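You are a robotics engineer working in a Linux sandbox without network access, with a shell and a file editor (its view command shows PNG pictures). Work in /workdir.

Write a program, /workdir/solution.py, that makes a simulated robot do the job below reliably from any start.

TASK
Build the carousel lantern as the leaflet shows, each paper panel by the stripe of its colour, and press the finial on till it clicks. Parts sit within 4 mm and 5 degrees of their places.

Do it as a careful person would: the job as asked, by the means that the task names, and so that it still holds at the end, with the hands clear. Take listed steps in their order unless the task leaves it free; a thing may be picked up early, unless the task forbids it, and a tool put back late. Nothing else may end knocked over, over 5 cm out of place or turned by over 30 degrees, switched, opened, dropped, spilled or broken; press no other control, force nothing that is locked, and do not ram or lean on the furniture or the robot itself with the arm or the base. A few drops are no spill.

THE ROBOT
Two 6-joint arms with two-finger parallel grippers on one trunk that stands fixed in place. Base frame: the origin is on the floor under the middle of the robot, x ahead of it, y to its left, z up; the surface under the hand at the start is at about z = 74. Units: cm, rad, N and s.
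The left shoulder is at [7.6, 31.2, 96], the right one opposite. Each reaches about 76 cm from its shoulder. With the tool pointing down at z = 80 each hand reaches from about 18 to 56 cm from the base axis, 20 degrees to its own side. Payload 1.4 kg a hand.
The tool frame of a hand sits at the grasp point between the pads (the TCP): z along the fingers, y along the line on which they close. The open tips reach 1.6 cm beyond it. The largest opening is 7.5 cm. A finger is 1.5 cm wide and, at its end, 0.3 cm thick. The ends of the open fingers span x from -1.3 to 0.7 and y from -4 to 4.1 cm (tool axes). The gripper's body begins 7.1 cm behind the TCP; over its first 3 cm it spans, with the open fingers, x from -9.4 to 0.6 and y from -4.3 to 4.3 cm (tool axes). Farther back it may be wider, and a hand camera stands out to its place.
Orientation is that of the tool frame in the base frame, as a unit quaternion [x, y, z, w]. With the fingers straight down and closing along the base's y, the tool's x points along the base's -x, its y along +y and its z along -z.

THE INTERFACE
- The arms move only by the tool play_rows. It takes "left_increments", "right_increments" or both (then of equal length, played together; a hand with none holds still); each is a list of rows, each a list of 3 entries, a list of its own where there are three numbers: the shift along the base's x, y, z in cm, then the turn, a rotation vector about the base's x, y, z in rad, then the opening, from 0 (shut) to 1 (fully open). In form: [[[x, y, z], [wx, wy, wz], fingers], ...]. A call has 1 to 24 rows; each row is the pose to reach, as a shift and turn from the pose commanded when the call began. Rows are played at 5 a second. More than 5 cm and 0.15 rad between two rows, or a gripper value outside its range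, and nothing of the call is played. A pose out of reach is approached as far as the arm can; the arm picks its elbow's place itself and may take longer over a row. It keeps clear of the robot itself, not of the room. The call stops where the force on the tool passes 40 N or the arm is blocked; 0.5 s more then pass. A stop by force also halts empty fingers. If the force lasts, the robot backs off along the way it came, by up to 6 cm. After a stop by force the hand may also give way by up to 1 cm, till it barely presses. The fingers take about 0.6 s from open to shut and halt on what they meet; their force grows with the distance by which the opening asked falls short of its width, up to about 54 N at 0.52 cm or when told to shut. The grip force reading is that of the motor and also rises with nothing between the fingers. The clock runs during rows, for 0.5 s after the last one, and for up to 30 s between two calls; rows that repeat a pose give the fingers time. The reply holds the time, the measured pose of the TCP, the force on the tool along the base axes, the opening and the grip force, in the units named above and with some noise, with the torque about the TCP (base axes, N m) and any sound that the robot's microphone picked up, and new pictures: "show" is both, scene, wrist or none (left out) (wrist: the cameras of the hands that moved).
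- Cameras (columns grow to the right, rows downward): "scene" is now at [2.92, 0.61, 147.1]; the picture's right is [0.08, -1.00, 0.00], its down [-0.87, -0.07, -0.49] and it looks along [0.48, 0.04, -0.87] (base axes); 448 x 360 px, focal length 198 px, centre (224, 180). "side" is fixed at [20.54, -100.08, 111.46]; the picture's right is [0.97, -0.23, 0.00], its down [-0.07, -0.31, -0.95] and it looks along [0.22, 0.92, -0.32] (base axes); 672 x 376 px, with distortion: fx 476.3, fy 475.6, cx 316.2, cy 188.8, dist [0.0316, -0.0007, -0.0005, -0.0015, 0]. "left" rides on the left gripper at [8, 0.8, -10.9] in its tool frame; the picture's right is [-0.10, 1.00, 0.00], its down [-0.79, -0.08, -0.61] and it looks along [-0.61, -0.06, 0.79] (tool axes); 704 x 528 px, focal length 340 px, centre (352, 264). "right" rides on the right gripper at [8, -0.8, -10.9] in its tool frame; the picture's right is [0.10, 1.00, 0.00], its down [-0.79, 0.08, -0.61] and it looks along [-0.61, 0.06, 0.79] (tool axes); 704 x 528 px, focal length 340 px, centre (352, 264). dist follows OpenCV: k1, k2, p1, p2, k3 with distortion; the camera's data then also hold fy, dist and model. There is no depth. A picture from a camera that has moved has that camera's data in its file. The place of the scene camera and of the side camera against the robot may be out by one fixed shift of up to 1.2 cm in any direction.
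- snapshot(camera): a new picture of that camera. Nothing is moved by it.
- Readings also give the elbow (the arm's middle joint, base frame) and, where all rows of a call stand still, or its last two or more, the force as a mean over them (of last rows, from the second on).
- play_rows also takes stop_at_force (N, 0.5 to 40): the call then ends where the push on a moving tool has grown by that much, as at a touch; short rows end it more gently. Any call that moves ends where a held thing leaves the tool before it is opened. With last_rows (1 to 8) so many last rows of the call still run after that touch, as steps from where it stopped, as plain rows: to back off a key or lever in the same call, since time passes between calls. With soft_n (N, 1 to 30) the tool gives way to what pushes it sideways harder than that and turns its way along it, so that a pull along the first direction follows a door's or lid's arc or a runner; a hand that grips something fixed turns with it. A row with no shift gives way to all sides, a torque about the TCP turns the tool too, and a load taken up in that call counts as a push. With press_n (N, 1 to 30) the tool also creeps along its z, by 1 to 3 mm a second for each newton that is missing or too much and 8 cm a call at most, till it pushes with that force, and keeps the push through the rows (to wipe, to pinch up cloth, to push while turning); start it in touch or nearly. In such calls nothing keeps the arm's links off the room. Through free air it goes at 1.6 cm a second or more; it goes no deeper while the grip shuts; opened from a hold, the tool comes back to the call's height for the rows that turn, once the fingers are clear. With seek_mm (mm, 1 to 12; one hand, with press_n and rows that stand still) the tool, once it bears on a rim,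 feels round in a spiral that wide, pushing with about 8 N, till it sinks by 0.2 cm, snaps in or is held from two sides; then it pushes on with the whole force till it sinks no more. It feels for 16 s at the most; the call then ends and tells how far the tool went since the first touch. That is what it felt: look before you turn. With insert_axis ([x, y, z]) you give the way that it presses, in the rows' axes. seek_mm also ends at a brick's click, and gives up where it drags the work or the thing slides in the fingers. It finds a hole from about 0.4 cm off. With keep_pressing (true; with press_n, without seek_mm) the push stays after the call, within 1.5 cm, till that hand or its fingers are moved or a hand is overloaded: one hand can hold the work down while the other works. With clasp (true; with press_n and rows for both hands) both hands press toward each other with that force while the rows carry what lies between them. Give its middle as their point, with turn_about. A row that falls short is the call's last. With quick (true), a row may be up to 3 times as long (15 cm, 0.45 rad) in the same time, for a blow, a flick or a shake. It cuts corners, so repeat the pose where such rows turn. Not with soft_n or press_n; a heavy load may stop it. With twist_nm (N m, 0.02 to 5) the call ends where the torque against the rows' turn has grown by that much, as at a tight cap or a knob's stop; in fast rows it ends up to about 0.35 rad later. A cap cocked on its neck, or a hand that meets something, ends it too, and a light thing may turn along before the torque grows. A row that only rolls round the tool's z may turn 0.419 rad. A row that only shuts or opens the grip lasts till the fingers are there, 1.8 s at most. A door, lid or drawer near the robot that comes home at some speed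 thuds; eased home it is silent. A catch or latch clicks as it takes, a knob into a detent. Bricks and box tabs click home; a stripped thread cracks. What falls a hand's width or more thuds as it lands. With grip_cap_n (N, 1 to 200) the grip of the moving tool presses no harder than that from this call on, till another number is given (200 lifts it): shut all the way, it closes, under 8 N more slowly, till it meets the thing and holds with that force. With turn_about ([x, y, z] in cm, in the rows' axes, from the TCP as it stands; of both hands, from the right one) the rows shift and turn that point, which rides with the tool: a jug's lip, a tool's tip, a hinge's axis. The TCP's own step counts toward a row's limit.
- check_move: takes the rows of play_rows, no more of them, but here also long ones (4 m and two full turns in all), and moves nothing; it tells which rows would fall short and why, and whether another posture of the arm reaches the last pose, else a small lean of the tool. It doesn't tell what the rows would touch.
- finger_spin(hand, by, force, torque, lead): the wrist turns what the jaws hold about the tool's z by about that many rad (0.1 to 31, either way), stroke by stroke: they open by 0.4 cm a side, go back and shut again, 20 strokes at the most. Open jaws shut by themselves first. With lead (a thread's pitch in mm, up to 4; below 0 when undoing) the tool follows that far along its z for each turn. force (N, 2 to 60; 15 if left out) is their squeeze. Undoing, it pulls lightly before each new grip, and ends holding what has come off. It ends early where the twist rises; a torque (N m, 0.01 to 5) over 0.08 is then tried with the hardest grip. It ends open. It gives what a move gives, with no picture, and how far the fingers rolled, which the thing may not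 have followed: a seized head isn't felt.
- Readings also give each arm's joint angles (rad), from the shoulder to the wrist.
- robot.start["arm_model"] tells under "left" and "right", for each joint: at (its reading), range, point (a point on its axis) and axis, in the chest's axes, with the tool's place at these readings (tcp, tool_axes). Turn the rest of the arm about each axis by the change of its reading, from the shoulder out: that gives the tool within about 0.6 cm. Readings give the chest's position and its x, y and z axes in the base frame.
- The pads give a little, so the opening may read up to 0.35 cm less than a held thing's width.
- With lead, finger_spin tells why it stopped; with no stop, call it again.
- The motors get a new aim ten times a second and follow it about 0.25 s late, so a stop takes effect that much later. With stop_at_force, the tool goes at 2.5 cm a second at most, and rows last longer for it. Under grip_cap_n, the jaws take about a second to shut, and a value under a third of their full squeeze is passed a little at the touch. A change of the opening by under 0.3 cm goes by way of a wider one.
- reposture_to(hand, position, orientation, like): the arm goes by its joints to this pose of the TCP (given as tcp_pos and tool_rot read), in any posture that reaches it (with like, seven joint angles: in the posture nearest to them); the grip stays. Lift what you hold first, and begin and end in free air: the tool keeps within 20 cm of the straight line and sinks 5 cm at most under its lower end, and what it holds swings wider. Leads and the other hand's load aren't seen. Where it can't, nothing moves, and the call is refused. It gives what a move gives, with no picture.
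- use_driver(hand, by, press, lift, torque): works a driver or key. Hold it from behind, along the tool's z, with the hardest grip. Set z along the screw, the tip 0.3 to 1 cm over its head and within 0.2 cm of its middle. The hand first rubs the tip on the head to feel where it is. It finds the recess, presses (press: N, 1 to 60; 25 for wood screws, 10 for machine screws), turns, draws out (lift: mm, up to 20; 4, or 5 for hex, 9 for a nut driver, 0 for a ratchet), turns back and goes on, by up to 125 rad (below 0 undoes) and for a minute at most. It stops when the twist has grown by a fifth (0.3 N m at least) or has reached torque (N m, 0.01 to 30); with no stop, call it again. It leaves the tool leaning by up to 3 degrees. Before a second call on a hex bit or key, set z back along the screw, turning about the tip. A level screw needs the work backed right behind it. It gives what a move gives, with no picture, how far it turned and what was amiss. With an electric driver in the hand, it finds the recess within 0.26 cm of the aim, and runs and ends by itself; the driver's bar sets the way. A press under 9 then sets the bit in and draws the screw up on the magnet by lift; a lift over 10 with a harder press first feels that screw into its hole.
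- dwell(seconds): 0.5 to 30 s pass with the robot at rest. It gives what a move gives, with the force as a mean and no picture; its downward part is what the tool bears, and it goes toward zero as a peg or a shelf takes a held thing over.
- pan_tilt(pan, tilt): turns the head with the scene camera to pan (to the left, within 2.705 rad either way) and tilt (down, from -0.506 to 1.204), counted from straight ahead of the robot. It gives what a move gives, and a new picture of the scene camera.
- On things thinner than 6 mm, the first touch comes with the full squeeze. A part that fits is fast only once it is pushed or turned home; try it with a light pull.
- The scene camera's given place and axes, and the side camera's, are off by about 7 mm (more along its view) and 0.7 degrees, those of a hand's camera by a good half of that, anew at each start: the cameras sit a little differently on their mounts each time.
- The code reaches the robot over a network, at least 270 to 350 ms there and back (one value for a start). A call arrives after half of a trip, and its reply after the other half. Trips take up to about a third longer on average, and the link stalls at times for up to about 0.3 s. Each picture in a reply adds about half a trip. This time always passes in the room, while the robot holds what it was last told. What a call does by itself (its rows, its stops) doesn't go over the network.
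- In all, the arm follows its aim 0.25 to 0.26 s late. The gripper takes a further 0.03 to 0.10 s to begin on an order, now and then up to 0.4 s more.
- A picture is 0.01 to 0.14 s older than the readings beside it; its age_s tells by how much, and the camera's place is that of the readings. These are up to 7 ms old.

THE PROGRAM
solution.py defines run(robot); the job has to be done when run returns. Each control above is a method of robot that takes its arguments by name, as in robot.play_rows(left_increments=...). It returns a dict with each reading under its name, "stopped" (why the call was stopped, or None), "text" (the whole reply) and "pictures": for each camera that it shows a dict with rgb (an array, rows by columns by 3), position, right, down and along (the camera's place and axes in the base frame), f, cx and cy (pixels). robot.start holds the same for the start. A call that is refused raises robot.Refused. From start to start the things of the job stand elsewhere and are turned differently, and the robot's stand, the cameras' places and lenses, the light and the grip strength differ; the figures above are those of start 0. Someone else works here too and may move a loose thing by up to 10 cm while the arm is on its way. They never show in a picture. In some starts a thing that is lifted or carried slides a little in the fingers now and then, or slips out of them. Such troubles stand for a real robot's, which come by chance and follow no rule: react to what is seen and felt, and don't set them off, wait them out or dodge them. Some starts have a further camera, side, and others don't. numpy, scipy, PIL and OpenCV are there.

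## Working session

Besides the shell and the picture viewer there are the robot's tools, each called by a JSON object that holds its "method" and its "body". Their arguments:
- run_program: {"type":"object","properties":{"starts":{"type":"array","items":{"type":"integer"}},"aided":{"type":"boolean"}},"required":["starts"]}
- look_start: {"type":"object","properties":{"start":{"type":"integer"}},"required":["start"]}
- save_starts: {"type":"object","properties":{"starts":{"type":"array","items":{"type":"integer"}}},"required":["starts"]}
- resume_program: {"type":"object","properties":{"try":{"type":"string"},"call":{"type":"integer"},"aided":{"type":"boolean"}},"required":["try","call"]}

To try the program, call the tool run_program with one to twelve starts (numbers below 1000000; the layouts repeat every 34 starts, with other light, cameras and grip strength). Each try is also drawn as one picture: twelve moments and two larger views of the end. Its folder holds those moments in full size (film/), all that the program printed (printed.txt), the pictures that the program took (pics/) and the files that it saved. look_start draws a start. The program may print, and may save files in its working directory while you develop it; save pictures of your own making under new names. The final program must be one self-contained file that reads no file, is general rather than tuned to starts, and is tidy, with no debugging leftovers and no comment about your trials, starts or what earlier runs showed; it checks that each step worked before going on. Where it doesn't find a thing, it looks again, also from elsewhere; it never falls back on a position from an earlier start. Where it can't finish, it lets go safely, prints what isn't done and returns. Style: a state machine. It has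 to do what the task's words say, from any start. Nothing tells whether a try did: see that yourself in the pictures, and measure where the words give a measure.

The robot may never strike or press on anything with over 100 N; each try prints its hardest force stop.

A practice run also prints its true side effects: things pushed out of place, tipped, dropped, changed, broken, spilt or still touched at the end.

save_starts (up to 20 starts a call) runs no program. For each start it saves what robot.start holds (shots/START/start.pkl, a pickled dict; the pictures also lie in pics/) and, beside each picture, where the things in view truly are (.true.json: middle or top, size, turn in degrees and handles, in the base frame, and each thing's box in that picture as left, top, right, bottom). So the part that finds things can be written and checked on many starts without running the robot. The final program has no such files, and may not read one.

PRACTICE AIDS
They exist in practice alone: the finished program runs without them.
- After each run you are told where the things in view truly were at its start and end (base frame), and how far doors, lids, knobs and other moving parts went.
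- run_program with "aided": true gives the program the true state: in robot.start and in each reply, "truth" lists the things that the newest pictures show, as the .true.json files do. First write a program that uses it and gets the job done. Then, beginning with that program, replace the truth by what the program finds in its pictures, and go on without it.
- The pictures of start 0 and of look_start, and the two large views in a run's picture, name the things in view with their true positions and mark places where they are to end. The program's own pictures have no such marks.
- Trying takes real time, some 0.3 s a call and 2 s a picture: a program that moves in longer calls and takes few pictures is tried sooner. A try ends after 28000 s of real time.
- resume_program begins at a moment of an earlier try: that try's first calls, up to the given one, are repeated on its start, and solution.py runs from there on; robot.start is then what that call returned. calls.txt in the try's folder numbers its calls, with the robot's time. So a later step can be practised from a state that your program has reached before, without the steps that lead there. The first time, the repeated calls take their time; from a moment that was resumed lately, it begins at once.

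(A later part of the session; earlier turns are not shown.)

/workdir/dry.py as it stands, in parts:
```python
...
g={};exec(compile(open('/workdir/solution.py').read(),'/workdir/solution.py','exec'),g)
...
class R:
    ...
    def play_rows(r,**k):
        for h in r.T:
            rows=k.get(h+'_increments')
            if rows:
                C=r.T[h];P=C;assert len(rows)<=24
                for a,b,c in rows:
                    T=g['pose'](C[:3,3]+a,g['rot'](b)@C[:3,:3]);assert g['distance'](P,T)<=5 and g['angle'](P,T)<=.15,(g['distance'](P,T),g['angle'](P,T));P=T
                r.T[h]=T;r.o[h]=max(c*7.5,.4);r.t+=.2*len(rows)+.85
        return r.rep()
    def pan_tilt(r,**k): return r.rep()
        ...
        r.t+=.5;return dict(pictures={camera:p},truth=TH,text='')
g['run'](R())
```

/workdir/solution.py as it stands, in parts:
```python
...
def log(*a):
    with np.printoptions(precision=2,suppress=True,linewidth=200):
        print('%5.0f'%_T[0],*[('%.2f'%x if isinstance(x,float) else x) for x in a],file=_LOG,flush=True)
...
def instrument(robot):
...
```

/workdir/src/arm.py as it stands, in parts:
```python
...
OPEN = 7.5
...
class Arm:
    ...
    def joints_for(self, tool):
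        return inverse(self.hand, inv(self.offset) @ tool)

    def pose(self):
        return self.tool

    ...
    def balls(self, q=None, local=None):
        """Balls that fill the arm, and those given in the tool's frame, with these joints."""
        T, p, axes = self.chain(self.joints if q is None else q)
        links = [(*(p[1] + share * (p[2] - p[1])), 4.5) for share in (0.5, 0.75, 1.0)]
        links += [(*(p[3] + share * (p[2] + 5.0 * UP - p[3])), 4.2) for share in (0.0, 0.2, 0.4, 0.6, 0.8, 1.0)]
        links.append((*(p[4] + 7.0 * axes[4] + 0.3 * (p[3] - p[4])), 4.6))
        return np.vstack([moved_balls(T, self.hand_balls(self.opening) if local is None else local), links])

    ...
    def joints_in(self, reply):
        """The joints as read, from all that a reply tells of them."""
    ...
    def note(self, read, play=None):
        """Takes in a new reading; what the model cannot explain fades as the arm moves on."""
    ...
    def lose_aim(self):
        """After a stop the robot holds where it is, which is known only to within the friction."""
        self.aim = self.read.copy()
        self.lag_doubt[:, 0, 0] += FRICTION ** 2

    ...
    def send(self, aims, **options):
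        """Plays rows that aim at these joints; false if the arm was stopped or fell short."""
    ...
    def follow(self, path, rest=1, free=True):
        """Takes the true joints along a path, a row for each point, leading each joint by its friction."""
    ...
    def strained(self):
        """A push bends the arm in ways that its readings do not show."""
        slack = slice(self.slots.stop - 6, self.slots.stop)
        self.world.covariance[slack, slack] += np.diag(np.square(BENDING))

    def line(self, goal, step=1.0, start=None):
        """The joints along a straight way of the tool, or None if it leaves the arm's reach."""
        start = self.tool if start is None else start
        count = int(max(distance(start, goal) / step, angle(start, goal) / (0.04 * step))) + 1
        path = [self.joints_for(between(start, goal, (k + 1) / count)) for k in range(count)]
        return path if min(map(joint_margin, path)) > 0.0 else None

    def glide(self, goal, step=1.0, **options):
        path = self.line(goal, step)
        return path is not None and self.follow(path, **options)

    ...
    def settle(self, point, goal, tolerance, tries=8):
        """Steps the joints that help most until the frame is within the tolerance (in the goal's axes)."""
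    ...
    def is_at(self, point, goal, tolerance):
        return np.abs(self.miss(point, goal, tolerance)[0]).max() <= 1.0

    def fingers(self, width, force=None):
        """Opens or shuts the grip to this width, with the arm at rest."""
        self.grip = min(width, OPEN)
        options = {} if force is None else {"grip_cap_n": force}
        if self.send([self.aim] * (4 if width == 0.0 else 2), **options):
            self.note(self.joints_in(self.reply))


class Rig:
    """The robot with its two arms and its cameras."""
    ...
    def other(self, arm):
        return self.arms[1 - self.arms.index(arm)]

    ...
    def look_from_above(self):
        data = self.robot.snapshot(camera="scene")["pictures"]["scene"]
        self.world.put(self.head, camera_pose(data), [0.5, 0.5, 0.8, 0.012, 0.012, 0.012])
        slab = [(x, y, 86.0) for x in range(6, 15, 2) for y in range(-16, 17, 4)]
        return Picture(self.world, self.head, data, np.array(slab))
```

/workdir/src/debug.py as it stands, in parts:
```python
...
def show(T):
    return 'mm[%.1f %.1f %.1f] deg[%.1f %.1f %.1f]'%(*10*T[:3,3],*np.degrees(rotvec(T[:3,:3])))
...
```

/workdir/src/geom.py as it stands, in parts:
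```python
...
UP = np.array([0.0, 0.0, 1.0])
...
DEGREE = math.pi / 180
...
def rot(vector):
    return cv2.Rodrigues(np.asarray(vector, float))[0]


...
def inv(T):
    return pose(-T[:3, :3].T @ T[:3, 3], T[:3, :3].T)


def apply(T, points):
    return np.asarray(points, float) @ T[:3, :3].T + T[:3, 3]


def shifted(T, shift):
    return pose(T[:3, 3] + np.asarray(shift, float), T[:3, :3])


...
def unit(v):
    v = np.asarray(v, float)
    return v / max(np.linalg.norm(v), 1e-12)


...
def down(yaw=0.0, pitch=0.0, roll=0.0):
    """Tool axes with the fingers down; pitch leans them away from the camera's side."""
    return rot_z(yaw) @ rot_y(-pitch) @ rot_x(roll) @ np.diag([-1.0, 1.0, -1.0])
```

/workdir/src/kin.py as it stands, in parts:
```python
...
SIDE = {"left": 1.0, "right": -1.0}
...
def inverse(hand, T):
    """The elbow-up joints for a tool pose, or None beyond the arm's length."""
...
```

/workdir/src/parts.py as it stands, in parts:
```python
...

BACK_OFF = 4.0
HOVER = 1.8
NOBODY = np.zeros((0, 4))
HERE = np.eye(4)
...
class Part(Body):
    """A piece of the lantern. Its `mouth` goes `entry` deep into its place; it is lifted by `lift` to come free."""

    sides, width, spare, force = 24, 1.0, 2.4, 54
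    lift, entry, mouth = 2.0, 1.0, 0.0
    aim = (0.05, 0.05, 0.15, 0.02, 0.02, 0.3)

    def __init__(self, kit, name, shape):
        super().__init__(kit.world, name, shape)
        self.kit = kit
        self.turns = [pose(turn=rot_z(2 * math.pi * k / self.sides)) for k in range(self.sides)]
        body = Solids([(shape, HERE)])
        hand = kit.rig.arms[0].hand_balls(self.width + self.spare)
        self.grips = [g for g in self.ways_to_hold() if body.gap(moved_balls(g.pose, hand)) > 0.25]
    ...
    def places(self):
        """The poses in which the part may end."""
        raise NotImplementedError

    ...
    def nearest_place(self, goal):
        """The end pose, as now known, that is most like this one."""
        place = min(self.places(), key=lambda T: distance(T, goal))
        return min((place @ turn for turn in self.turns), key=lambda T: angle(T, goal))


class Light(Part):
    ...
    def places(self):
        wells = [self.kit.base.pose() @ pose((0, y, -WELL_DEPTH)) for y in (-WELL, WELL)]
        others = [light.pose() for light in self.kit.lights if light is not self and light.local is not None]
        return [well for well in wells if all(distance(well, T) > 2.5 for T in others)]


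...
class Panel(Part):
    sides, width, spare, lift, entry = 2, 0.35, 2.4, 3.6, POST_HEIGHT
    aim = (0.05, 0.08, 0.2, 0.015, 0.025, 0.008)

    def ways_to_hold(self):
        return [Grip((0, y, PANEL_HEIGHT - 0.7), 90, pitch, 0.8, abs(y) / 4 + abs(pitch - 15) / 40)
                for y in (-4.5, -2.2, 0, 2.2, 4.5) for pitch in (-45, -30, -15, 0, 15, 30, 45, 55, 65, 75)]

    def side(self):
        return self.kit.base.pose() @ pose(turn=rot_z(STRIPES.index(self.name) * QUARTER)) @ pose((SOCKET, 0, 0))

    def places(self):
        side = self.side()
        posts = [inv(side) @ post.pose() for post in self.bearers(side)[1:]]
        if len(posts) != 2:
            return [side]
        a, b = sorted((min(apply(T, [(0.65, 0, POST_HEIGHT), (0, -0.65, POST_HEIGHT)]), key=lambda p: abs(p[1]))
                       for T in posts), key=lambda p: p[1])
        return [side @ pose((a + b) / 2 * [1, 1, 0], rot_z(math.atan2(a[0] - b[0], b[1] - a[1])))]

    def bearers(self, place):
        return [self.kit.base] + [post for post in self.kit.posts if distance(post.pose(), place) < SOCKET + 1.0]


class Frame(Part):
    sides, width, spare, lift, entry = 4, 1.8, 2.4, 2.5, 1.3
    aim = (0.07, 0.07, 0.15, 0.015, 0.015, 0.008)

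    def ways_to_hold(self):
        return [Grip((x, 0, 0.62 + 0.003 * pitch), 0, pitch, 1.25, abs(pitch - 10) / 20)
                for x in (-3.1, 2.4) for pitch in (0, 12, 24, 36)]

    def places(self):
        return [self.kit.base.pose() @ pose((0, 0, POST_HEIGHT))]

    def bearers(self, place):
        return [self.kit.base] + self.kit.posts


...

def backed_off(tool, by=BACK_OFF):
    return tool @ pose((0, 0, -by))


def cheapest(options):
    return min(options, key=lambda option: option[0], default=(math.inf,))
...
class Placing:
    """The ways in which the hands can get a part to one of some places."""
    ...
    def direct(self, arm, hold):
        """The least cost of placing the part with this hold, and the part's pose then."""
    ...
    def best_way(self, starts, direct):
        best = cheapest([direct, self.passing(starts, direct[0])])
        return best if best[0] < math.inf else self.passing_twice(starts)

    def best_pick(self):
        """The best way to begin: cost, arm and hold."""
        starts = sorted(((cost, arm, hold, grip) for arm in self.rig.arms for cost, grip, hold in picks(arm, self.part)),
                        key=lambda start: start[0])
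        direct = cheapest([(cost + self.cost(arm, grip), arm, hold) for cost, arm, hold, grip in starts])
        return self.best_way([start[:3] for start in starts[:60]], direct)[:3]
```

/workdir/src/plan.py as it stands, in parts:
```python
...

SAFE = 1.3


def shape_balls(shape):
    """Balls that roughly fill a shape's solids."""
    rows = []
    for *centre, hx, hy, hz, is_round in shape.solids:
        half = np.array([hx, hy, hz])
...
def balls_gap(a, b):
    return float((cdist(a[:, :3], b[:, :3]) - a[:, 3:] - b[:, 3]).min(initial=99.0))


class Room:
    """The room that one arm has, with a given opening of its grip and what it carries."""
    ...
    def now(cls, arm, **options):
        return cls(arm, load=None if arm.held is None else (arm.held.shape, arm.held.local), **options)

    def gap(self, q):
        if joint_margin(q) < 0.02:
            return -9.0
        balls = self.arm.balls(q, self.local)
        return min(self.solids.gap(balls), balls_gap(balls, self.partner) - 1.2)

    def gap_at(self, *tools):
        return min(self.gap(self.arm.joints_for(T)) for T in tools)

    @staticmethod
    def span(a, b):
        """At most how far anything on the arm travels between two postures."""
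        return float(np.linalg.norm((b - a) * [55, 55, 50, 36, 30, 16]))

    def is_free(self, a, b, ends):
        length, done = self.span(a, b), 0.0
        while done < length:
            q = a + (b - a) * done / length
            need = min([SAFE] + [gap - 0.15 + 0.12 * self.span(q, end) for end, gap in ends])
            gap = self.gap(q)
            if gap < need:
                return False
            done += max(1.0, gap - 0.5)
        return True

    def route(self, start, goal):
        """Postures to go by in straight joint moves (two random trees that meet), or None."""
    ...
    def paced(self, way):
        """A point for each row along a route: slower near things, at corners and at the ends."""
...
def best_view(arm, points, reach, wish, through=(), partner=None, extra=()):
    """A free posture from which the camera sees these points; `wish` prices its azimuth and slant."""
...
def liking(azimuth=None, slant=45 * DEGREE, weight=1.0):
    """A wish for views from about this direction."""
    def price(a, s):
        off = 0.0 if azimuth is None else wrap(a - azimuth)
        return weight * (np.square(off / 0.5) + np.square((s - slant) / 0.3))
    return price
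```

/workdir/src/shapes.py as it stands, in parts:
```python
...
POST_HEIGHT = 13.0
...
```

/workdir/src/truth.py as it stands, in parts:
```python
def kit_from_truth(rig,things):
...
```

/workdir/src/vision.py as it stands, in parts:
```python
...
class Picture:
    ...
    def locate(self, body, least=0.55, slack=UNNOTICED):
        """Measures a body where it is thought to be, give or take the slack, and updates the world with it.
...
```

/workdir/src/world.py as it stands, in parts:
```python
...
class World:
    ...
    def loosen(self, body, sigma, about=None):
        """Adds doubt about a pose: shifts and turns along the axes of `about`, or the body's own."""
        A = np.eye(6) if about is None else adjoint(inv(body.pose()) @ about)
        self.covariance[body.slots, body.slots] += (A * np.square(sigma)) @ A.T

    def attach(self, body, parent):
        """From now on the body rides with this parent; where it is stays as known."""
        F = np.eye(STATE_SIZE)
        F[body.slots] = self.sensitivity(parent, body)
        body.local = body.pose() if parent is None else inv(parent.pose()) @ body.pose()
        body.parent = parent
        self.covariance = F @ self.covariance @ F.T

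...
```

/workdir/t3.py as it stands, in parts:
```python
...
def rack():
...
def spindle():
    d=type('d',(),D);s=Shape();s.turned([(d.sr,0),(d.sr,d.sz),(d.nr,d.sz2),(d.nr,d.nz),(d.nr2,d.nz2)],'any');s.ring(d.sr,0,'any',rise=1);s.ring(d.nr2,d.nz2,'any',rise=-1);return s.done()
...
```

```bash
cd /workdir; cat > src/skills.py <<'E'


# ---------------------------------------------------------------- what the hands can do

ON_PART = (0.2, 0.1, 0.15, 0.03, 0.05, 0.04)       # how well the open fingers are set, in the tool's axes
SLIDE = (0.1, 0.02, 0.1, 0.005, 0.04, 0.005)       # how a part may shift between the pads


class Trouble(Exception):
    """A step did not work out."""


def around(point, size):
    return np.asarray(point) + size * np.array([(1, 1, 0), (1, -1, 0), (-1, 1, 0), (-1, -1, 0), (0, 0, 0)], float)


class Hands:
    """Moving, looking, taking and putting."""

    def __init__(self, rig, kit):
        self.rig, self.kit, self.world = rig, kit, rig.world

    # ---- moving

    def go(self, arm, q, grip=None):
        """Takes the arm to a posture by a free way; the other arm makes room if it has to."""
        if grip is not None and abs(grip - arm.grip) > 0.3:
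            arm.fingers(grip)
        for attempt in range(3):
            room = Room.now(arm)
            way = room.route(arm.joints, q) if room.gap(q) > -0.1 else None
            log('go', arm.hand, way and len(way), 'gap', room.gap(q), 'from', room.gap(arm.joints))  #D
            if way is None:
                if attempt == 0 and self.rig.other(arm).held is None:
                    self.rest(self.rig.other(arm))
            elif arm.follow(room.paced(way), rest=2):
                return
        raise Trouble("the %s arm finds no way" % arm.hand)

    def rest(self, arm):
        side = SIDE[arm.hand]
        room = Room.now(arm)
        q = arm.joints_for(pose((24, 38 * side, 108), down(0.0, 0.5)))
        way = room.route(arm.joints, q)
        log('rest', arm.hand, way and len(way))  #D
        if way is not None:
            arm.follow(room.paced(way))

    def make_room(self, arm, *tools):
        """Sends the other arm away if it is near any of these poses."""
        partner = self.rig.other(arm)
        joints = [q for q in map(arm.joints_for, tools) if q is not None]
        if partner.held is None and any(balls_gap(arm.balls(q), partner.balls()) < 3.0 for q in joints):
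            self.rest(partner)

    def carry(self, arm, poses, step=0.7, free=True):
        """Takes the held part along straight lines through these poses."""
        path, start = [], arm.tool
        for T in poses:
            goal = T @ inv(arm.held.local)
            piece = arm.line(goal, step, start)
            if piece is None:
                raise Trouble("the place of the %s is out of reach" % arm.held.name)
            path, start = path + piece, goal
        return arm.follow(path, free=free)

    # ---- looking

    def look(self, arm, *bodies):
        picture = self.rig.look(arm)
        return {body: picture.locate(body) for body in bodies}

    def view(self, arm, points, reach, wish, bodies, partner=None):
        """Takes a camera to where it sees these points, and measures the bodies; None if it has no such view."""
        q = best_view(arm, points, reach, wish, bodies[-1:], partner)
        if q is None:
            log('no view')  #D
            return None
        self.go(arm, q)
        return self.look(arm, *bodies)

    def watch(self, arm, goal):
        """Sets the free hand's camera to see, from the side, how the held part goes into its place."""
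        part, watcher = arm.held, self.rig.other(arm)
        tools = [shifted(goal, height * UP) @ inv(part.local) for height in (0.0, part.entry + HOVER)]
        tools.append(backed_off(tools[0]))
        busy = np.vstack([arm.balls()] + [arm.balls(q) for q in map(arm.joints_for, tools) if q is not None])
        mouth = apply(goal, (part.mouth + part.entry) * UP)
        sight = mouth - (tools[1] @ arm.camera.local)[:3, 3]
        bearing = math.atan2(sight[1], sight[0])

        def wish(azimuth, slant):
            return 4 * math.cos(azimuth - bearing) ** 2 + ((slant - 60 * DEGREE) / 0.3) ** 2

        points = np.vstack([around(mouth + 0.2 * UP, part.span), around(mouth + 2 * UP, part.span)])
        q = best_view(watcher, points, 17.0 + part.span, wish, [part], busy)
        if q is None:
            log('no watch')  #D
            return []
        self.go(watcher, q, OPEN)
        return [watcher]

    # ---- taking

    def take(self, arm, part, hold):
        """Grips a part that stands, lies or is held by the other hand."""
        giver = self.rig.other(arm) if self.rig.other(arm).held is part else None
        bearers = [part.parent] if isinstance(part.parent, Body) else []
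        tool = part.pose() @ hold
        self.make_room(arm, tool, backed_off(tool))
        self.go(arm, arm.joints_for(backed_off(tool)), part.width + part.spare)
        if self.look(arm, *bearers, part)[part] is False:
            log('NOT SEEN', part.name)  #D
        if not arm.glide(part.pose() @ hold, 0.8):
            raise Trouble("the hand does not get to the " + part.name)
        self.look(arm, *bearers, part)
        arm.settle(HERE, part.pose() @ hold, ON_PART, 4)
        log('set', show(inv(part.pose() @ hold) @ arm.tool))  #D
        arm.fingers(0.0, part.force)
        log('grip', part.name, arm.opening, arm.reply[arm.hand + '_grasp_force'])  #D
        if abs(arm.opening - part.width + 0.1) > 0.3:
            arm.fingers(part.width + part.spare)
            arm.glide(backed_off(arm.tool))
            raise Trouble("the fingers missed the " + part.name)
        if giver is not None:
            giver.fingers(part.width + part.spare)
            giver.held = None
        self.world.attach(part, arm)
        arm.held = part
        self.world.loosen(part, (0.06, 0.12, 0.06, 0.02, 0.02, 0.02), arm.tool)
        self.look(arm, part)
        if giver is not None:
            giver.glide(backed_off(giver.tool), 0.8)
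        else:
            arm.glide(shifted(arm.tool, part.lift * UP), 0.5, free=False)
        self.world.loosen(part, SLIDE, arm.tool)
        self.look(arm, part)
        log('held', show(inv(hold) @ inv(part.local)))  #D

    def pass_on(self, giver, new_hold, meeting):
        part, taker = giver.held, self.rig.other(giver)
        self.make_room(giver, meeting @ inv(part.local))
        self.go(giver, giver.joints_for(meeting @ inv(part.local)))
        self.look(giver, part)
        self.take(taker, part, new_hold)

    # ---- putting

    def measure(self, arms, goal):
        """Looks at the held part and its place; gives the place as it is now known."""
        part = arms[0].held
        for arm in arms:
            self.look(arm, *part.bearers(goal), part)
        return part.nearest_place(goal)

    def bring(self, arm, goal):
        """Brings the held part over its place; gives the arms that see it, and the place."""
        part = arm.held
        tools = [shifted(goal, height * UP) @ inv(part.local) for height in (part.entry + HOVER, 0.0)]
        self.make_room(arm, *tools)
        self.go(arm, arm.joints_for(tools[0]))
        self.world.loosen(part, SLIDE, arm.tool)
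        goal = self.measure([arm], goal)
        arms = [arm] + self.watch(arm, goal)
        return arms, self.measure(arms[::-1], goal) if False else self.measure(arms, goal)

    def line_up(self, arms, goal, height, offset=HERE):
        """Sets the part's mouth this high over the rim of its place."""
        arm, part = arms[0], arms[0].held
        mouth = pose(part.mouth * UP)
        self.carry(arm, [goal @ pose((part.entry + height) * UP) @ offset])
        for attempt in range(4):
            goal = self.measure(arms, goal)
            aim = goal @ pose((part.entry + height) * UP) @ offset @ mouth
            log('  lined', show(inv(aim) @ part.pose() @ mouth))  #D
            if arm.is_at(part.local @ mouth, aim, part.aim):
                break
            arm.settle(part.local @ mouth, aim, part.aim, 4)
        return goal

    def let_go(self, arm, parent):
        part = arm.held
        arm.fingers(part.width + part.spare / 2)
        self.world.attach(part, parent)
        arm.held = None
        self.world.loosen(part, (0.08, 0.08, 0.15, 0.015, 0.015, 0.015))
        arm.glide(backed_off(arm.tool), 0.8)
E
python - <<'E'
p='/workdir/src/parts.py';s=open(p).read()
s=s.replace("    lift, entry, mouth = 2.0, 1.0, 0.0\n","    lift, entry, mouth, span = 2.0, 1.0, 0.0, 1.2\n")
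s=s.replace("sides, width, spare, lift, entry = 2, 0.35, 2.4, 3.6, POST_HEIGHT","sides, width, spare, lift, entry, span = 2, 0.35, 2.4, 3.6, POST_HEIGHT, 4.5")
s=s.replace("sides, width, spare, lift, entry = 4, 1.8, 2.4, 2.5, 1.3","sides, width, spare, lift, entry, span = 4, 1.8, 2.4, 2.5, 1.3, 7.0")
open(p,'w').write(s)
p='/workdir/src/skills.py';s=open(p).read()
s=s.replace("self.measure(arms[::-1], goal) if False else self.measure(arms, goal)","self.measure(arms, goal)")
open(p,'w').write(s)
E
cat > src/ex7.py <<'E'

def setup(robot):
    spy=instrument(robot);rig=Rig(spy);w=rig.world
    for a in rig.arms:
        a.follow(Room(a).paced([a.joints,inverse(a.hand,pose([13,53*SIDE[a.hand],101],down(1.2*SIDE[a.hand],.2)))]))
    spy.pan_tilt(pan=0.0,tilt=1.05);rig.look_from_above();T=spy.truth;T=T['things'] if isinstance(T,dict) else T
    kit=kit_from_truth(rig,T);H=Hands(rig,kit);base=kit.base;P=base.pose()[:3,3]
    for a in rig.arms:
        s=SIDE[a.hand]
        for d,az,el in ((34,-45*s,40),(27,-85*s,45),(27,-10*s,35)): H.view(a,around(P,8),d,liking(az*DEGREE,el*DEGREE),[base])
        H.rest(a)
    L=rig.arms[0];H.view(L,around(kit.rack.pose()[:3,3]+3*UP,9),32,liking(-.3,.7),[base,kit.rack]+kit.posts+[kit.spindle,kit.rack])
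    return rig,kit,H
def fetch(H,p,places):
    b=Placing(p,places).best_pick()
    log('==== FETCH',p.name,b[0],len(b)>1 and b[1].hand)
    if b[0]==math.inf: return None
    arm=b[1];H.take(arm,p,b[2])
    for k in range(3):
        P=Placing(p,places);hold=inv(p.local);c,goal=P.direct(arm,hold);way=P.best_way([(0.0,arm,hold)],(c,))
        if len(way)==1: break
        log('== PASS',way[0],c);H.pass_on(arm,way[3],way[4]);arm=H.rig.other(arm)
    return arm,goal
def depth(H,arms,goal,tag):
    goal=H.measure(arms,goal);p=arms[0].held;m=pose(p.mouth*UP);e=inv(goal@pose(p.entry*UP)@m)@p.pose()@m
    log('>>',tag,p.name,show(e),'F',np.array(arms[0].reply[arms[0].hand+'_contact_force']),'hand',show(inv(H.hold0)@p.local));return goal,-e[2,3]
def attempt(H,arms,goal,kind):
    arm=arms[0];p=arm.held;up=lambda h:pose((p.entry+h)*UP)
    if kind=='A':
        goal=H.line_up(arms,goal,.25);H.hold0=p.local.copy();H.carry(arm,[goal@up(-.7)],.2,False)
    if kind=='C':
        goal=H.line_up(arms,goal,.2);H.hold0=p.local.copy();H.carry(arm,[goal@up(0)],.2,False)
        arm.send([arm.aim]*2,press_n=10,seek_mm=3,insert_axis=[0,0,-1]);arm.note(arm.joints_in(arm.reply));arm.lose_aim();arm.strained()
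    if kind=='B':
        cam=(inv(goal)@arm.tool@arm.camera.local)[:3,3]
        u=unit([np.sign(cam[0]),np.sign(cam[1]),0]);r=.85 if isinstance(p,Post) else .4;c=pose(r*u+p.mouth*UP)
        tip=lambda a,e:pose(-e*u)@c@pose(turn=rot(a*np.cross(UP,u)))@inv(c)
        e=.2 if isinstance(p,Post) else .14
        aim=p.aim;p.aim=(.06,.06,.15,.03,.03,aim[5]);goal=H.line_up(arms,goal,.25,tip(.1,e));p.aim=aim;H.hold0=p.local.copy()
        H.carry(arm,[goal@up(-.4)@tip(.1,e),goal@up(-.45)@tip(.1,-.12),goal@up(-.8)@tip(.03,-.05)],.12,False)
    return depth(H,arms,goal,kind)
def seat(H,arms,goal):
    arm=arms[0];p=arm.held
    while p.pose()[2,3]-goal[2,3]>4:
        H.carry(arm,[shifted(goal,(p.pose()[2,3]-goal[2,3]-3.5)*UP)],.5,False);goal,d=depth(H,arms,goal,'down')
        if p.entry-d>4 and getattr(H,'lastd',0)>d-1: break
        H.lastd=d
    H.lastd=0
    H.carry(arm,[shifted(goal,-.15*UP)],.4,False);goal,d=depth(H,arms,goal,'seat')
    H.let_go(arm,H.kit.base)
    for a in arms: H.look(a,*p.bearers(goal),p)
    log('>> DONE',p.name,show(inv(p.nearest_place(goal))@p.pose()))
def put(H,p,places,kinds,tests=0):
    f=fetch(H,p,places)
    if f is None: return False
    arms,goal=H.bring(*f)
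    for k,kind in enumerate(kinds):
        goal,d=attempt(H,arms,goal,kind)
        if d>.3 and k>=tests: break
        H.carry(arms[0],[shifted(p.pose(),(d+.3)*UP)],.4,False)
    else: raise Trouble('no insertion')
    seat(H,arms,goal);return True
def run(robot):
    import traceback
    try:
        rig,kit,H=setup(robot)
        for p in kit.lights:
            if p.local is not None: put(H,p,p.places(),'AAAA')
        put(H,kit.spindle,kit.spindle.places(),'AAABBBCABABAB',6)
        p=kit.posts[0];put(H,p,[min(p.places(),key=lambda T:T[0,3]-T[1,3])],'AAABBBCABABAB',6)
        p=kit.carousel;f=fetch(H,p,p.places());arms,goal=H.bring(*f);arm=arms[0];o=rig.other(arm)
        H.rest(o);H.go(arm,arm.joints_for(pose([36,-4*SIDE[o.hand],100],down(1.2*SIDE[o.hand],1.35))))
        for az,sl in ((-1.7*SIDE[o.hand],1.3),(-1.1*SIDE[o.hand],1.2)): H.view(o,around(p.pose()[:3,3],1),14,liking(az,sl),[p])
        H.rest(o);arms,goal=H.bring(arm,goal)
        goal,d=attempt(H,arms,goal,'A');seat(H,arms,goal)
    except Exception: log(traceback.format_exc())
E
cat > mk.sh <<'E'
#!/bin/sh
cd /workdir; cat src/geom.py src/kin.py src/shapes.py src/world.py src/vision.py src/arm.py src/plan.py src/parts.py src/skills.py $(for m in "$@"; do echo src/$m.py; done) > solution.py; python -m py_compile solution.py
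E
./mk.sh truth debug ex7; sed -i "s/r.o\[h\]=max(c\*7.5,.4)/r.o[h]=c*7.5 if c>0 else g['_W'][0]/" dry.py; cat >> /tmp/patch.py <<'E'
E
python - <<'E'
s=open('/workdir/dry.py').read()
s=s.replace("g['run'](R())","""g['_W']=[1]
_t=g['Hands'].take
def take(s,arm,part,hold): g['_W'][0]=part.width;return _t(s,arm,part,hold)
g['Hands'].take=take
g['run'](R())""")
open('/workdir/dry.py','w').write(s)
E
time timeout 500 python dry.py 2; grep -v -e PIC -e MISS /tmp/dry/log.txt | cut -c1-170 | tail -40
```

```text
 176   lined mm[0.2 0.2 0.4] deg[0.0 -0.0 0.0]
 179 >> A spindle mm[-0.0 -0.0 -7.0] deg[-0.0 0.0 0.0] F [-0.7 -0.5  0.1] hand mm[0.0 0.0 0.0] deg[0.0 0.0 0.0]
 183   lined mm[0.2 0.2 0.4] deg[0.0 -0.0 0.0]
 186 >> A spindle mm[-0.0 -0.0 -7.0] deg[-0.0 0.0 0.0] F [-0.7 -0.5  0.1] hand mm[0.0 0.0 0.0] deg[0.0 0.0 0.0]
 191   lined mm[-0.2 0.1 -0.2] deg[-0.0 0.0 0.0]
 198 >> B spindle mm[-0.4 0.1 -7.8] deg[-1.3 -1.2 0.1] F [-0.7 -0.5  0.1] hand mm[0.0 0.0 0.0] deg[0.0 0.0 0.0]
 203   lined mm[0.0 0.0 0.2] deg[0.0 -0.0 0.0]
 210 >> B spindle mm[-0.4 0.1 -7.8] deg[-1.3 -1.2 0.1] F [-0.7 -0.5  0.1] hand mm[0.0 0.0 0.0] deg[0.0 0.0 0.0]
 215   lined mm[0.0 0.0 0.2] deg[0.0 -0.0 0.0]
 222 >> B spindle mm[-0.4 0.1 -7.8] deg[-1.3 -1.2 0.1] F [-0.7 -0.5  0.1] hand mm[0.0 0.0 0.0] deg[0.0 0.0 0.0]
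 226   lined mm[-0.1 -0.1 -0.1] deg[-0.0 0.0 -0.1]
 230 >> C spindle mm[-0.0 -0.1 -0.0] deg[-0.0 0.0 -0.0] F [-0.7 -0.5  0.1] hand mm[0.0 0.0 0.0] deg[0.0 0.0 0.0]
 233   lined mm[-0.0 0.0 0.2] deg[-0.0 0.0 0.0]
 236 >> A spindle mm[-0.1 -0.0 -7.0] deg[-0.0 0.1 0.0] F [-0.7 -0.5  0.1] hand mm[0.0 0.0 0.0] deg[0.0 0.0 0.0]
 239 >> seat spindle mm[-0.1 -0.0 -21.6] deg[-0.0 0.1 0.0] F [-0.7 -0.5  0.1] hand mm[0.0 0.0 0.0] deg[0.0 0.0 0.0]
 244 >> DONE spindle mm[-0.1 -0.0 -1.6] deg[-0.0 0.1 0.0]
 244 ==== FETCH post 1 1.30 left
 246 go left None gap 0.88 from 1.55
 246 rest right 2
 250 go left None gap 0.88 from 1.55
 250 go left None gap 0.88 from 1.55
 250 Traceback (most recent call last):
  File "/workdir/solution.py", line 2036, in run
    p=kit.posts[0];put(H,p,[min(p.places(),key=lambda T:T[0,3]-T[1,3])],'AAABBBCABABAB',6)
                   ~~~^^^^^^^^^^^^^^^^^^^^^^^^^^^^^^^^^^^^^^^^^^^^^^^^^^^^^^^^^^^^^^^^^^^^
  File "/workdir/solution.py", line 2020, in put
    f=fetch(H,p,places)
  File "/workdir/solution.py", line 1984, in fetch
    arm=b[1];H.take(arm,p,b[2])
             ~~~~~~^^^^^^^^^^^^
  File "/workdir/dry.py", line 34, in take
    def take(s,arm,part,hold): g['_W'][0]=part.width;return _t(s,arm,part,hold)
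                                                            ~~^^^^^^^^^^^^^^^^^
  File "/workdir/solution.py", line 1835, in take
    self.go(arm, arm.joints_for(backed_off(tool)), part.width + part.spare)
    ~~~~~~~^^^^^^^^^^^^^^^^^^^^^^^^^^^^^^^^^^^^^^^^^^^^^^^^^^^^^^^^^^^^^^^^
  File "/workdir/solution.py", line 1762, in go
    raise Trouble("the %s arm finds no way" % arm.hand)
Trouble: the left arm finds no way

real	2m18.365s
user	1m26.950s
sys	0m3.678s
```

```bash
cd /workdir; python - <<'E'
p='/workdir/src/plan.py';s=open(p).read()
s=s.replace("gap - 0.15 + 0.12 * self.span(q, end)","gap - 0.2 + 0.04 * self.span(q, end)")
s=s.replace('''    @staticmethod
    def span(a, b):''','''    def way_out(self, tool):
        """A pose straight behind this one where the hand has room, or as much as it gets."""
        best, best_gap = None, -math.inf
        for by in np.arange(BACK_OFF, 13.0):
            gap = self.gap_at(backed_off(tool, by))
            if gap > best_gap + 0.15:
                best, best_gap = backed_off(tool, by), gap
            if gap > SAFE + 0.2 or gap < best_gap - 0.3:
                break
        return best

    @staticmethod
    def span(a, b):''').replace('''SAFE = 1.3
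''','''SAFE = 1.3
BACK_OFF = 4.0


def backed_off(tool, by=BACK_OFF):
    return tool @ pose((0, 0, -by))
''')
open(p,'w').write(s)
p='/workdir/src/parts.py';s=open(p).read()
s=s.replace('''BACK_OFF = 4.0
''','').replace('''def backed_off(tool, by=BACK_OFF):
    return tool @ pose((0, 0, -by))


''','')
open(p,'w').write(s)
p='/workdir/src/skills.py';s=open(p).read()
s=s.replace('''        self.make_room(arm, tool, backed_off(tool))
        self.go(arm, arm.joints_for(backed_off(tool)), part.width + part.spare)
''','''        before = Room(arm, part.width + part.spare, partner=None if giver else NOBODY).way_out(tool)
        self.make_room(arm, tool, before)
        self.go(arm, arm.joints_for(before), part.width + part.spare)
''').replace("            giver.glide(backed_off(giver.tool), 0.8)\n","            self.withdraw(giver)\n").replace("        arm.glide(backed_off(arm.tool), 0.8)\n","        self.withdraw(arm)\n").replace("            arm.glide(backed_off(arm.tool))\n","            self.withdraw(arm)\n")
s=s.replace('''    def make_room(self''','''    def withdraw(self, arm):
        arm.glide(Room(arm).way_out(arm.tool), 0.9)

    def make_room(self''')
s=s.replace("        tools.append(backed_off(tools[0]))\n","        tools.append(backed_off(tools[0], 7.0))\n")
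open(p,'w').write(s)
s=open('/workdir/dry.py').read()
s=s.replace("g['run'](R())","g['Picture'].locate=lambda *a,**k:None\ng['Picture'].fit=lambda *a,**k:None\ng['run'](R())")
open('/workdir/dry.py','w').write(s)
E
./mk.sh truth debug ex7; time timeout 500 python dry.py 2; grep -v -e PIC -e MISS /tmp/dry/log.txt | cut -c1-170 | tail -22
```

```text
 398 >> A post 1 mm[-0.0 0.0 -7.0] deg[0.0 0.0 -0.0] F [-0.7 -0.5  0.1] hand mm[0.0 0.0 0.0] deg[0.0 0.0 0.0]
 401 >> seat post 1 mm[-0.1 0.0 -21.5] deg[0.0 0.0 -0.0] F [-0.7 -0.5  0.1] hand mm[0.0 0.0 0.0] deg[0.0 0.0 0.0]
 406 >> DONE post 1 mm[-0.0 0.0 -1.5] deg[0.0 0.0 -0.0]
 406 ==== FETCH carousel 0.00 right
 409 go right 2 gap 2.88 from 2.29
 415 set mm[0.1 -0.2 -0.0] deg[0.1 0.0 -0.0]
 417 grip carousel 1.40 0.10
 421 held mm[0.1 -0.2 -0.0] deg[0.1 0.0 -0.0]
 421 rest left 3
 426 go right 2 gap 2.75 from 3.92
 430 go left 2 gap 4.26 from 3.38
 435 rest left 2
 439 go right 2 gap 4.54 from 2.75
 444 go left 2 gap 1.85 from 3.38
 449 go left 2 gap 2.17 from 1.85
 452 rest left 2
 456 go right 2 gap 2.75 from 4.54
 461 go left 2 gap 4.26 from 3.38
 468   lined mm[-0.1 -0.2 0.1] deg[-0.0 0.0 -0.0]
 471 >> A carousel mm[-0.0 -0.1 -7.0] deg[-0.0 0.0 -0.0] F [-0.5  1.1 -0.3] hand mm[0.0 0.0 0.0] deg[0.0 0.0 0.0]
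 474 >> seat carousel mm[-0.0 -0.1 -16.5] deg[-0.0 0.0 -0.0] F [-0.5  1.1 -0.3] hand mm[0.0 0.0 0.0] deg[0.0 0.0 0.0]
 478 >> DONE carousel mm[-0.0 -0.1 -1.5] deg[-0.0 0.0 -0.0]
real	0m54.055s
user	0m31.002s
sys	0m1.305s
```

{"method": "run_program", "body": {"starts": [2,3,16,20,25,12], "aided": true}}

```text
start 2: the program ran to its end; ended at 618 s after 419 calls; force stops 0; side effects: none; picture: runs/010_start2/film.png
truly, at the start (base frame, cm): lantern base middle [42.4, -2.6, 75.4], turned 87.0 degrees; grooved post middle [33.5, 26.0, 83.0], turned -89.0 degrees; grooved post middle [39.3, 26.1, 83.0], turned -89.0 degrees; grooved post middle [45.1, 26.3, 83.0], turned -89.0 degrees; grooved post middle [50.9, 26.4, 83.0], turned -89.0 degrees; green paper panel middle [33.0, 38.5, 81.2], turned -89.0 degrees; red paper panel middle [38.8, 38.6, 81.2], turned -89.0 degrees; blue paper panel middle [44.6, 38.8, 81.2], turned -89.0 degrees; yellow paper panel middle [50.4, 38.9, 81.2], turned -89.0 degrees; tea light middle [31.8, 16.0, 75.7], turned -178.0 degrees; tea light middle [25.4, 42.4, 74.9], turned 26.0 degrees; bamboo spindle middle [51.0, 18.9, 80.4], turned -89.0 degrees; carp carousel middle [43.3, -23.5, 79.9], turned -87.0 degrees; top frame middle [42.8, -44.0, 76.6], turned 24.0 degrees; lotus finial middle [30.6, -19.7, 76.8], turned -103.0 degrees; bamboo board middle [39.3, -34.2, 77.3], turned -87.0 degrees
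truly, at the end (base frame, cm): lantern base middle [42.4, -2.6, 75.4], turned 87.0 degrees; grooved post middle [36.3, 25.1, 83.0], turned -87.0 degrees; grooved post middle [42.0, 25.5, 83.0], turned -86.0 degrees; grooved post middle [47.8, 25.9, 83.0], turned -86.0 degrees; grooved post middle [53.6, 26.3, 83.0], turned -86.0 degrees; green paper panel middle [35.5, 38.4, 81.2], turned -86.0 degrees; red paper panel middle [41.0, 37.9, 81.2], turned -86.0 degrees; blue paper panel middle [46.8, 38.3, 81.2], turned -86.0 degrees; yellow paper panel middle [52.5, 38.7, 81.2], turned -86.0 degrees; tea light middle [42.3, -6.2, 77.1], turned -121.0 degrees; tea light middle [42.6, 1.1, 77.1], turned -34.0 degrees; bamboo spindle middle [42.4, -2.6, 80.4], turned -157.0 degrees; carp carousel middle [43.3, -23.5, 79.9], turned -87.0 degrees; top frame middle [42.8, -44.0, 76.6], turned 24.0 degrees; lotus finial middle [30.6, -19.7, 76.8], turned -103.0 degrees; bamboo board middle [44.7, 29.7, 75.6], turned -86.0 degrees

start 3: the program ran to its end; ended at 74 s after 32 calls; force stops 0; side effects: den candle0 is still touched; picture: runs/010_start3/film.png
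truly, at the start (base frame, cm): lantern base middle [32.0, -1.7, 75.4], turned -97.0 degrees; grooved post middle [32.8, 25.5, 83.0], turned -90.0 degrees; grooved post middle [38.6, 25.5, 83.0], turned -90.0 degrees; grooved post middle [44.4, 25.5, 83.0], turned -90.0 degrees; grooved post middle [50.2, 25.5, 83.0], turned -90.0 degrees; green paper panel middle [33.0, 38.0, 81.2], turned -90.0 degrees; red paper panel middle [38.8, 38.0, 81.2], turned -90.0 degrees; blue paper panel middle [44.6, 38.0, 81.2], turned -90.0 degrees; yellow paper panel middle [50.4, 38.0, 81.2], turned -90.0 degrees; tea light middle [26.0, 21.2, 74.9], turned 74.0 degrees; tea light middle [53.7, 8.2, 74.9], turned -52.0 degrees; bamboo spindle middle [50.2, 18.0, 80.4], turned -90.0 degrees; carp carousel middle [46.1, -24.0, 79.9], turned -94.0 degrees; top frame middle [48.7, -40.1, 76.6], turned 82.0 degrees; lotus finial middle [28.9, -28.1, 76.8], turned -28.0 degrees; bamboo board middle [41.5, 29.5, 75.6], turned -90.0 degrees
truly, at the end (base frame, cm): lantern base middle [32.0, -1.7, 75.4], turned -97.0 degrees; grooved post middle [32.8, 25.5, 83.0], turned -90.0 degrees; grooved post middle [38.6, 25.5, 83.0], turned -90.0 degrees; grooved post middle [44.4, 25.5, 83.0], turned -90.0 degrees; grooved post middle [50.2, 25.5, 83.0], turned -90.0 degrees; green paper panel middle [33.0, 38.0, 81.2], turned -90.0 degrees; red paper panel middle [38.8, 38.0, 81.2], turned -90.0 degrees; blue paper panel middle [44.6, 38.0, 81.2], turned -90.0 degrees; yellow paper panel middle [50.4, 38.0, 81.2], turned -90.0 degrees; tea light middle [25.9, 21.0, 76.9], turned 74.0 degrees; tea light middle [53.7, 8.2, 74.9], turned -52.0 degrees; bamboo spindle middle [50.2, 18.0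, 80.4], turned -90.0 degrees; carp carousel middle [46.1, -24.0, 79.9], turned -94.0 degrees; top frame middle [48.7, -40.1, 76.6], turned 82.0 degrees; lotus finial middle [28.9, -28.1, 76.8], turned -28.0 degrees; bamboo board middle [41.5, 29.5, 75.6], turned -90.0 degrees

start 16: the program ran to its end; ended at 663 s after 449 calls; force stops 0; side effects: den spindle is still touched; picture: runs/010_start16/film.png
truly, at the start (base frame, cm): lantern base middle [34.3, 2.8, 75.4], turned 88.0 degrees; grooved post middle [32.8, 30.5, 83.0], turned -90.0 degrees; grooved post middle [38.6, 30.5, 83.0], turned -90.0 degrees; grooved post middle [44.4, 30.5, 83.0], turned -90.0 degrees; grooved post middle [50.2, 30.5, 83.0], turned -90.0 degrees; green paper panel middle [33.0, 43.0, 81.2], turned -90.0 degrees; red paper panel middle [38.8, 43.0, 81.2], turned -90.0 degrees; blue paper panel middle [44.6, 43.0, 81.2], turned -90.0 degrees; yellow paper panel middle [50.4, 43.0, 81.2], turned -90.0 degrees; tea light middle [26.0, 17.6, 74.9], turned -171.0 degrees; tea light middle [24.6, 30.5, 74.9], turned 151.0 degrees; bamboo spindle middle [50.2, 23.0, 80.4], turned -90.0 degrees; carp carousel middle [50.9, -9.0, 77.2], turned -2.0 degrees; top frame middle [36.7, -36.0, 76.6], turned 98.0 degrees; lotus finial middle [32.9, -20.8, 76.8], turned -32.0 degrees; bamboo board middle [41.5, -28.5, 77.3], turned -90.0 degrees
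truly, at the end (base frame, cm): lantern base middle [34.3, 2.8, 75.4], turned 88.0 degrees; grooved post middle [32.8, 30.5, 83.0], turned -90.0 degrees; grooved post middle [38.6, 30.5, 83.0], turned -90.0 degrees; grooved post middle [44.4, 30.5, 83.0], turned -90.0 degrees; grooved post middle [50.2, 30.5, 83.0], turned -90.0 degrees; green paper panel middle [33.0, 43.0, 81.2], turned -90.0 degrees; red paper panel middle [38.8, 43.0, 81.2], turned -90.0 degrees; blue paper panel middle [44.6, 43.0, 81.2], turned -90.0 degrees; yellow paper panel middle [50.4, 43.0, 81.2], turned -90.0 degrees; tea light middle [34.5, 6.5, 77.1], turned 88.0 degrees; tea light middle [34.1, -0.9, 77.1], turned 88.0 degrees; bamboo spindle middle [34.3, 3.2, 82.9], turned 166.0 degrees; carp carousel middle [50.9, -9.0, 77.2], turned -2.0 degrees; top frame middle [36.7, -36.0, 76.6], turned 98.0 degrees; lotus finial middle [32.9, -20.8, 76.8], turned -32.0 degrees; bamboo board middle [41.5, -28.5, 77.3], turned -90.0 degrees

start 20: the program ran to its end; ended at 84 s after 32 calls; force stops 0; side effects: none; picture: runs/010_start20/film.png
truly, at the start (base frame, cm): lantern base middle [44.0, -14.1, 75.4], turned -94.0 degrees; grooved post middle [32.8, 15.5, 83.0], turned -90.0 degrees; grooved post middle [38.6, 15.5, 83.0], turned -90.0 degrees; grooved post middle [44.4, 15.5, 83.0], turned -90.0 degrees; grooved post middle [50.2, 15.5, 83.0], turned -90.0 degrees; green paper panel middle [33.0, 28.0, 81.2], turned -90.0 degrees; red paper panel middle [38.8, 28.0, 81.2], turned -90.0 degrees; blue paper panel middle [44.6, 28.0, 81.2], turned -90.0 degrees; yellow paper panel middle [50.4, 28.0, 81.2], turned -90.0 degrees; tea light middle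 [24.8, -18.5, 74.9], turned 158.0 degrees; tea light middle [25.2, 25.9, 74.9], turned 104.0 degrees; bamboo spindle middle [50.2, 8.0, 80.4], turned -90.0 degrees; carp carousel middle [46.0, -33.0, 79.9], turned -90.0 degrees; top frame middle [39.0, -53.8, 76.6], turned 47.0 degrees; lotus finial middle [25.0, -30.1, 76.0], turned 112.0 degrees; bamboo board middle [41.5, -43.5, 77.3], turned -90.0 degrees
truly, at the end (base frame, cm): lantern base middle [44.0, -14.1, 75.4], turned -94.0 degrees; grooved post middle [32.8, 15.5, 83.0], turned -90.0 degrees; grooved post middle [38.6, 15.5, 83.0], turned -90.0 degrees; grooved post middle [44.4, 15.5, 83.0], turned -90.0 degrees; grooved post middle [50.2, 15.5, 83.0], turned -90.0 degrees; green paper panel middle [33.0, 28.0, 81.2], turned -90.0 degrees; red paper panel middle [38.8, 28.0, 81.2], turned -90.0 degrees; blue paper panel middle [44.6, 28.0, 81.2], turned -90.0 degrees; yellow paper panel middle [50.4, 28.0, 81.2], turned -90.0 degrees; tea light middle [28.0, -11.7, 74.9], turned 157.0 degrees; tea light middle [25.2, 25.9, 74.9], turned 104.0 degrees; bamboo spindle middle [50.2, 8.0, 80.4], turned -90.0 degrees; carp carousel middle [46.0, -33.0, 79.9], turned -90.0 degrees; top frame middle [39.0, -53.8, 76.6], turned 47.0 degrees; lotus finial middle [25.0, -30.1, 76.0], turned 112.0 degrees; bamboo board middle [41.5, 19.5, 75.6], turned -90.0 degrees

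start 25: the program ran to its end; ended at 94 s after 35 calls; force stops 0; side effects: none; picture: runs/010_start25/film.png
truly, at the start (base frame, cm): lantern base middle [43.7, -7.7, 75.4], turned -84.0 degrees; grooved post middle [32.8, 20.5, 83.0], turned -90.0 degrees; grooved post middle [38.6, 20.5, 83.0], turned -90.0 degrees; grooved post middle [44.4, 20.5, 83.0], turned -90.0 degrees; grooved post middle [50.2, 20.5, 83.0], turned -90.0 degrees; green paper panel middle [33.0, 33.0, 81.2], turned -90.0 degrees; red paper panel middle [38.8, 33.0, 81.2], turned -90.0 degrees; blue paper panel middle [44.6, 33.0, 81.2], turned -90.0 degrees; yellow paper panel middle [50.4, 33.0, 81.2], turned -90.0 degrees; tea light middle [22.4, 26.0, 74.9], turned -25.0 degrees; tea light middle [24.4, 11.8, 74.9], turned -39.0 degrees; bamboo spindle middle [50.2, 13.0, 80.4], turned -90.0 degrees; carp carousel middle [44.1, -27.6, 79.9], turned -94.0 degrees; top frame middle [37.1, -50.0, 76.5], turned 52.0 degrees; lotus finial middle [34.0, -23.6, 76.8], turned -50.0 degrees; bamboo board middle [41.5, 24.5, 75.6], turned -90.0 degrees
truly, at the end (base frame, cm): lantern base middle [43.7, -7.7, 75.4], turned -84.0 degrees; grooved post middle [32.8, 20.5, 83.0], turned -90.0 degrees; grooved post middle [38.6, 20.5, 83.0], turned -90.0 degrees; grooved post middle [44.4, 20.5, 83.0], turned -90.0 degrees; grooved post middle [50.2, 20.5, 83.0], turned -90.0 degrees; green paper panel middle [33.0, 33.0, 81.2], turned -90.0 degrees; red paper panel middle [38.8, 33.0, 81.2], turned -90.0 degrees; blue paper panel middle [44.6, 33.0, 81.2], turned -90.0 degrees; yellow paper panel middle [50.4, 33.0, 81.2], turned -90.0 degrees; tea light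 middle [22.4, 26.0, 74.9], turned -25.0 degrees; tea light middle [24.4, 11.8, 74.9], turned -39.0 degrees; bamboo spindle middle [50.2, 13.0, 80.4], turned -90.0 degrees; carp carousel middle [44.1, -27.6, 79.9], turned -94.0 degrees; top frame middle [37.1, -50.0, 76.5], turned 52.0 degrees; lotus finial middle [34.0, -23.6, 76.8], turned -50.0 degrees; bamboo board middle [41.5, 24.5, 75.6], turned -90.0 degrees

start 12: the program ran to its end; ended at 143 s after 94 calls; force stops 0; side effects: den candle0 is still touched; picture: runs/010_start12/film.png
truly, at the start (base frame, cm): lantern base middle [39.7, -2.3, 75.4], turned 93.0 degrees; grooved post middle [37.8, 25.5, 83.0], turned -90.0 degrees; grooved post middle [43.6, 25.5, 83.0], turned -90.0 degrees; grooved post middle [49.4, 25.5, 83.0], turned -90.0 degrees; grooved post middle [55.2, 25.5, 83.0], turned -90.0 degrees; green paper panel middle [38.0, 38.0, 81.2], turned -90.0 degrees; red paper panel middle [43.8, 38.0, 81.2], turned -90.0 degrees; blue paper panel middle [49.6, 38.0, 81.2], turned -90.0 degrees; yellow paper panel middle [55.4, 38.0, 81.2], turned -90.0 degrees; tea light middle [30.1, 20.3, 74.9], turned 89.0 degrees; tea light middle [30.8, 31.4, 74.9], turned -29.0 degrees; bamboo spindle middle [55.2, 18.0, 80.4], turned -90.0 degrees; carp carousel middle [51.7, -22.8, 79.9], turned -86.0 degrees; top frame middle [51.9, -42.3, 76.6], turned 42.0 degrees; lotus finial middle [37.1, -27.4, 76.8], turned -175.0 degrees; bamboo board middle [46.5, 29.5, 75.6], turned -90.0 degrees
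truly, at the end (base frame, cm): lantern base middle [39.7, -2.3, 75.4], turned 93.0 degrees; grooved post middle [37.8, 25.5, 83.0], turned -90.0 degrees; grooved post middle [43.6, 25.5, 83.0], turned -90.0 degrees; grooved post middle [49.4, 25.5, 83.0], turned -90.0 degrees; grooved post middle [55.2, 25.5, 83.0], turned -90.0 degrees; green paper panel middle [38.0, 38.0, 81.2], turned -90.0 degrees; red paper panel middle [43.8, 38.0, 81.2], turned -90.0 degrees; blue paper panel middle [49.6, 38.0, 81.2], turned -90.0 degrees; yellow paper panel middle [55.4, 38.0, 81.2], turned -90.0 degrees; tea light middle [39.5, 1.4, 77.3], turned 92.0 degrees; tea light middle [30.8, 31.4, 74.9], turned -29.0 degrees; bamboo spindle middle [55.2, 18.0, 80.4], turned -90.0 degrees; carp carousel middle [51.7, -22.8, 79.9], turned -86.0 degrees; top frame middle [51.9, -42.3, 76.6], turned 42.0 degrees; lotus finial middle [37.1, -27.4, 76.8], turned -175.0 degrees; bamboo board middle [46.5, 29.5, 75.6], turned -90.0 degrees
```

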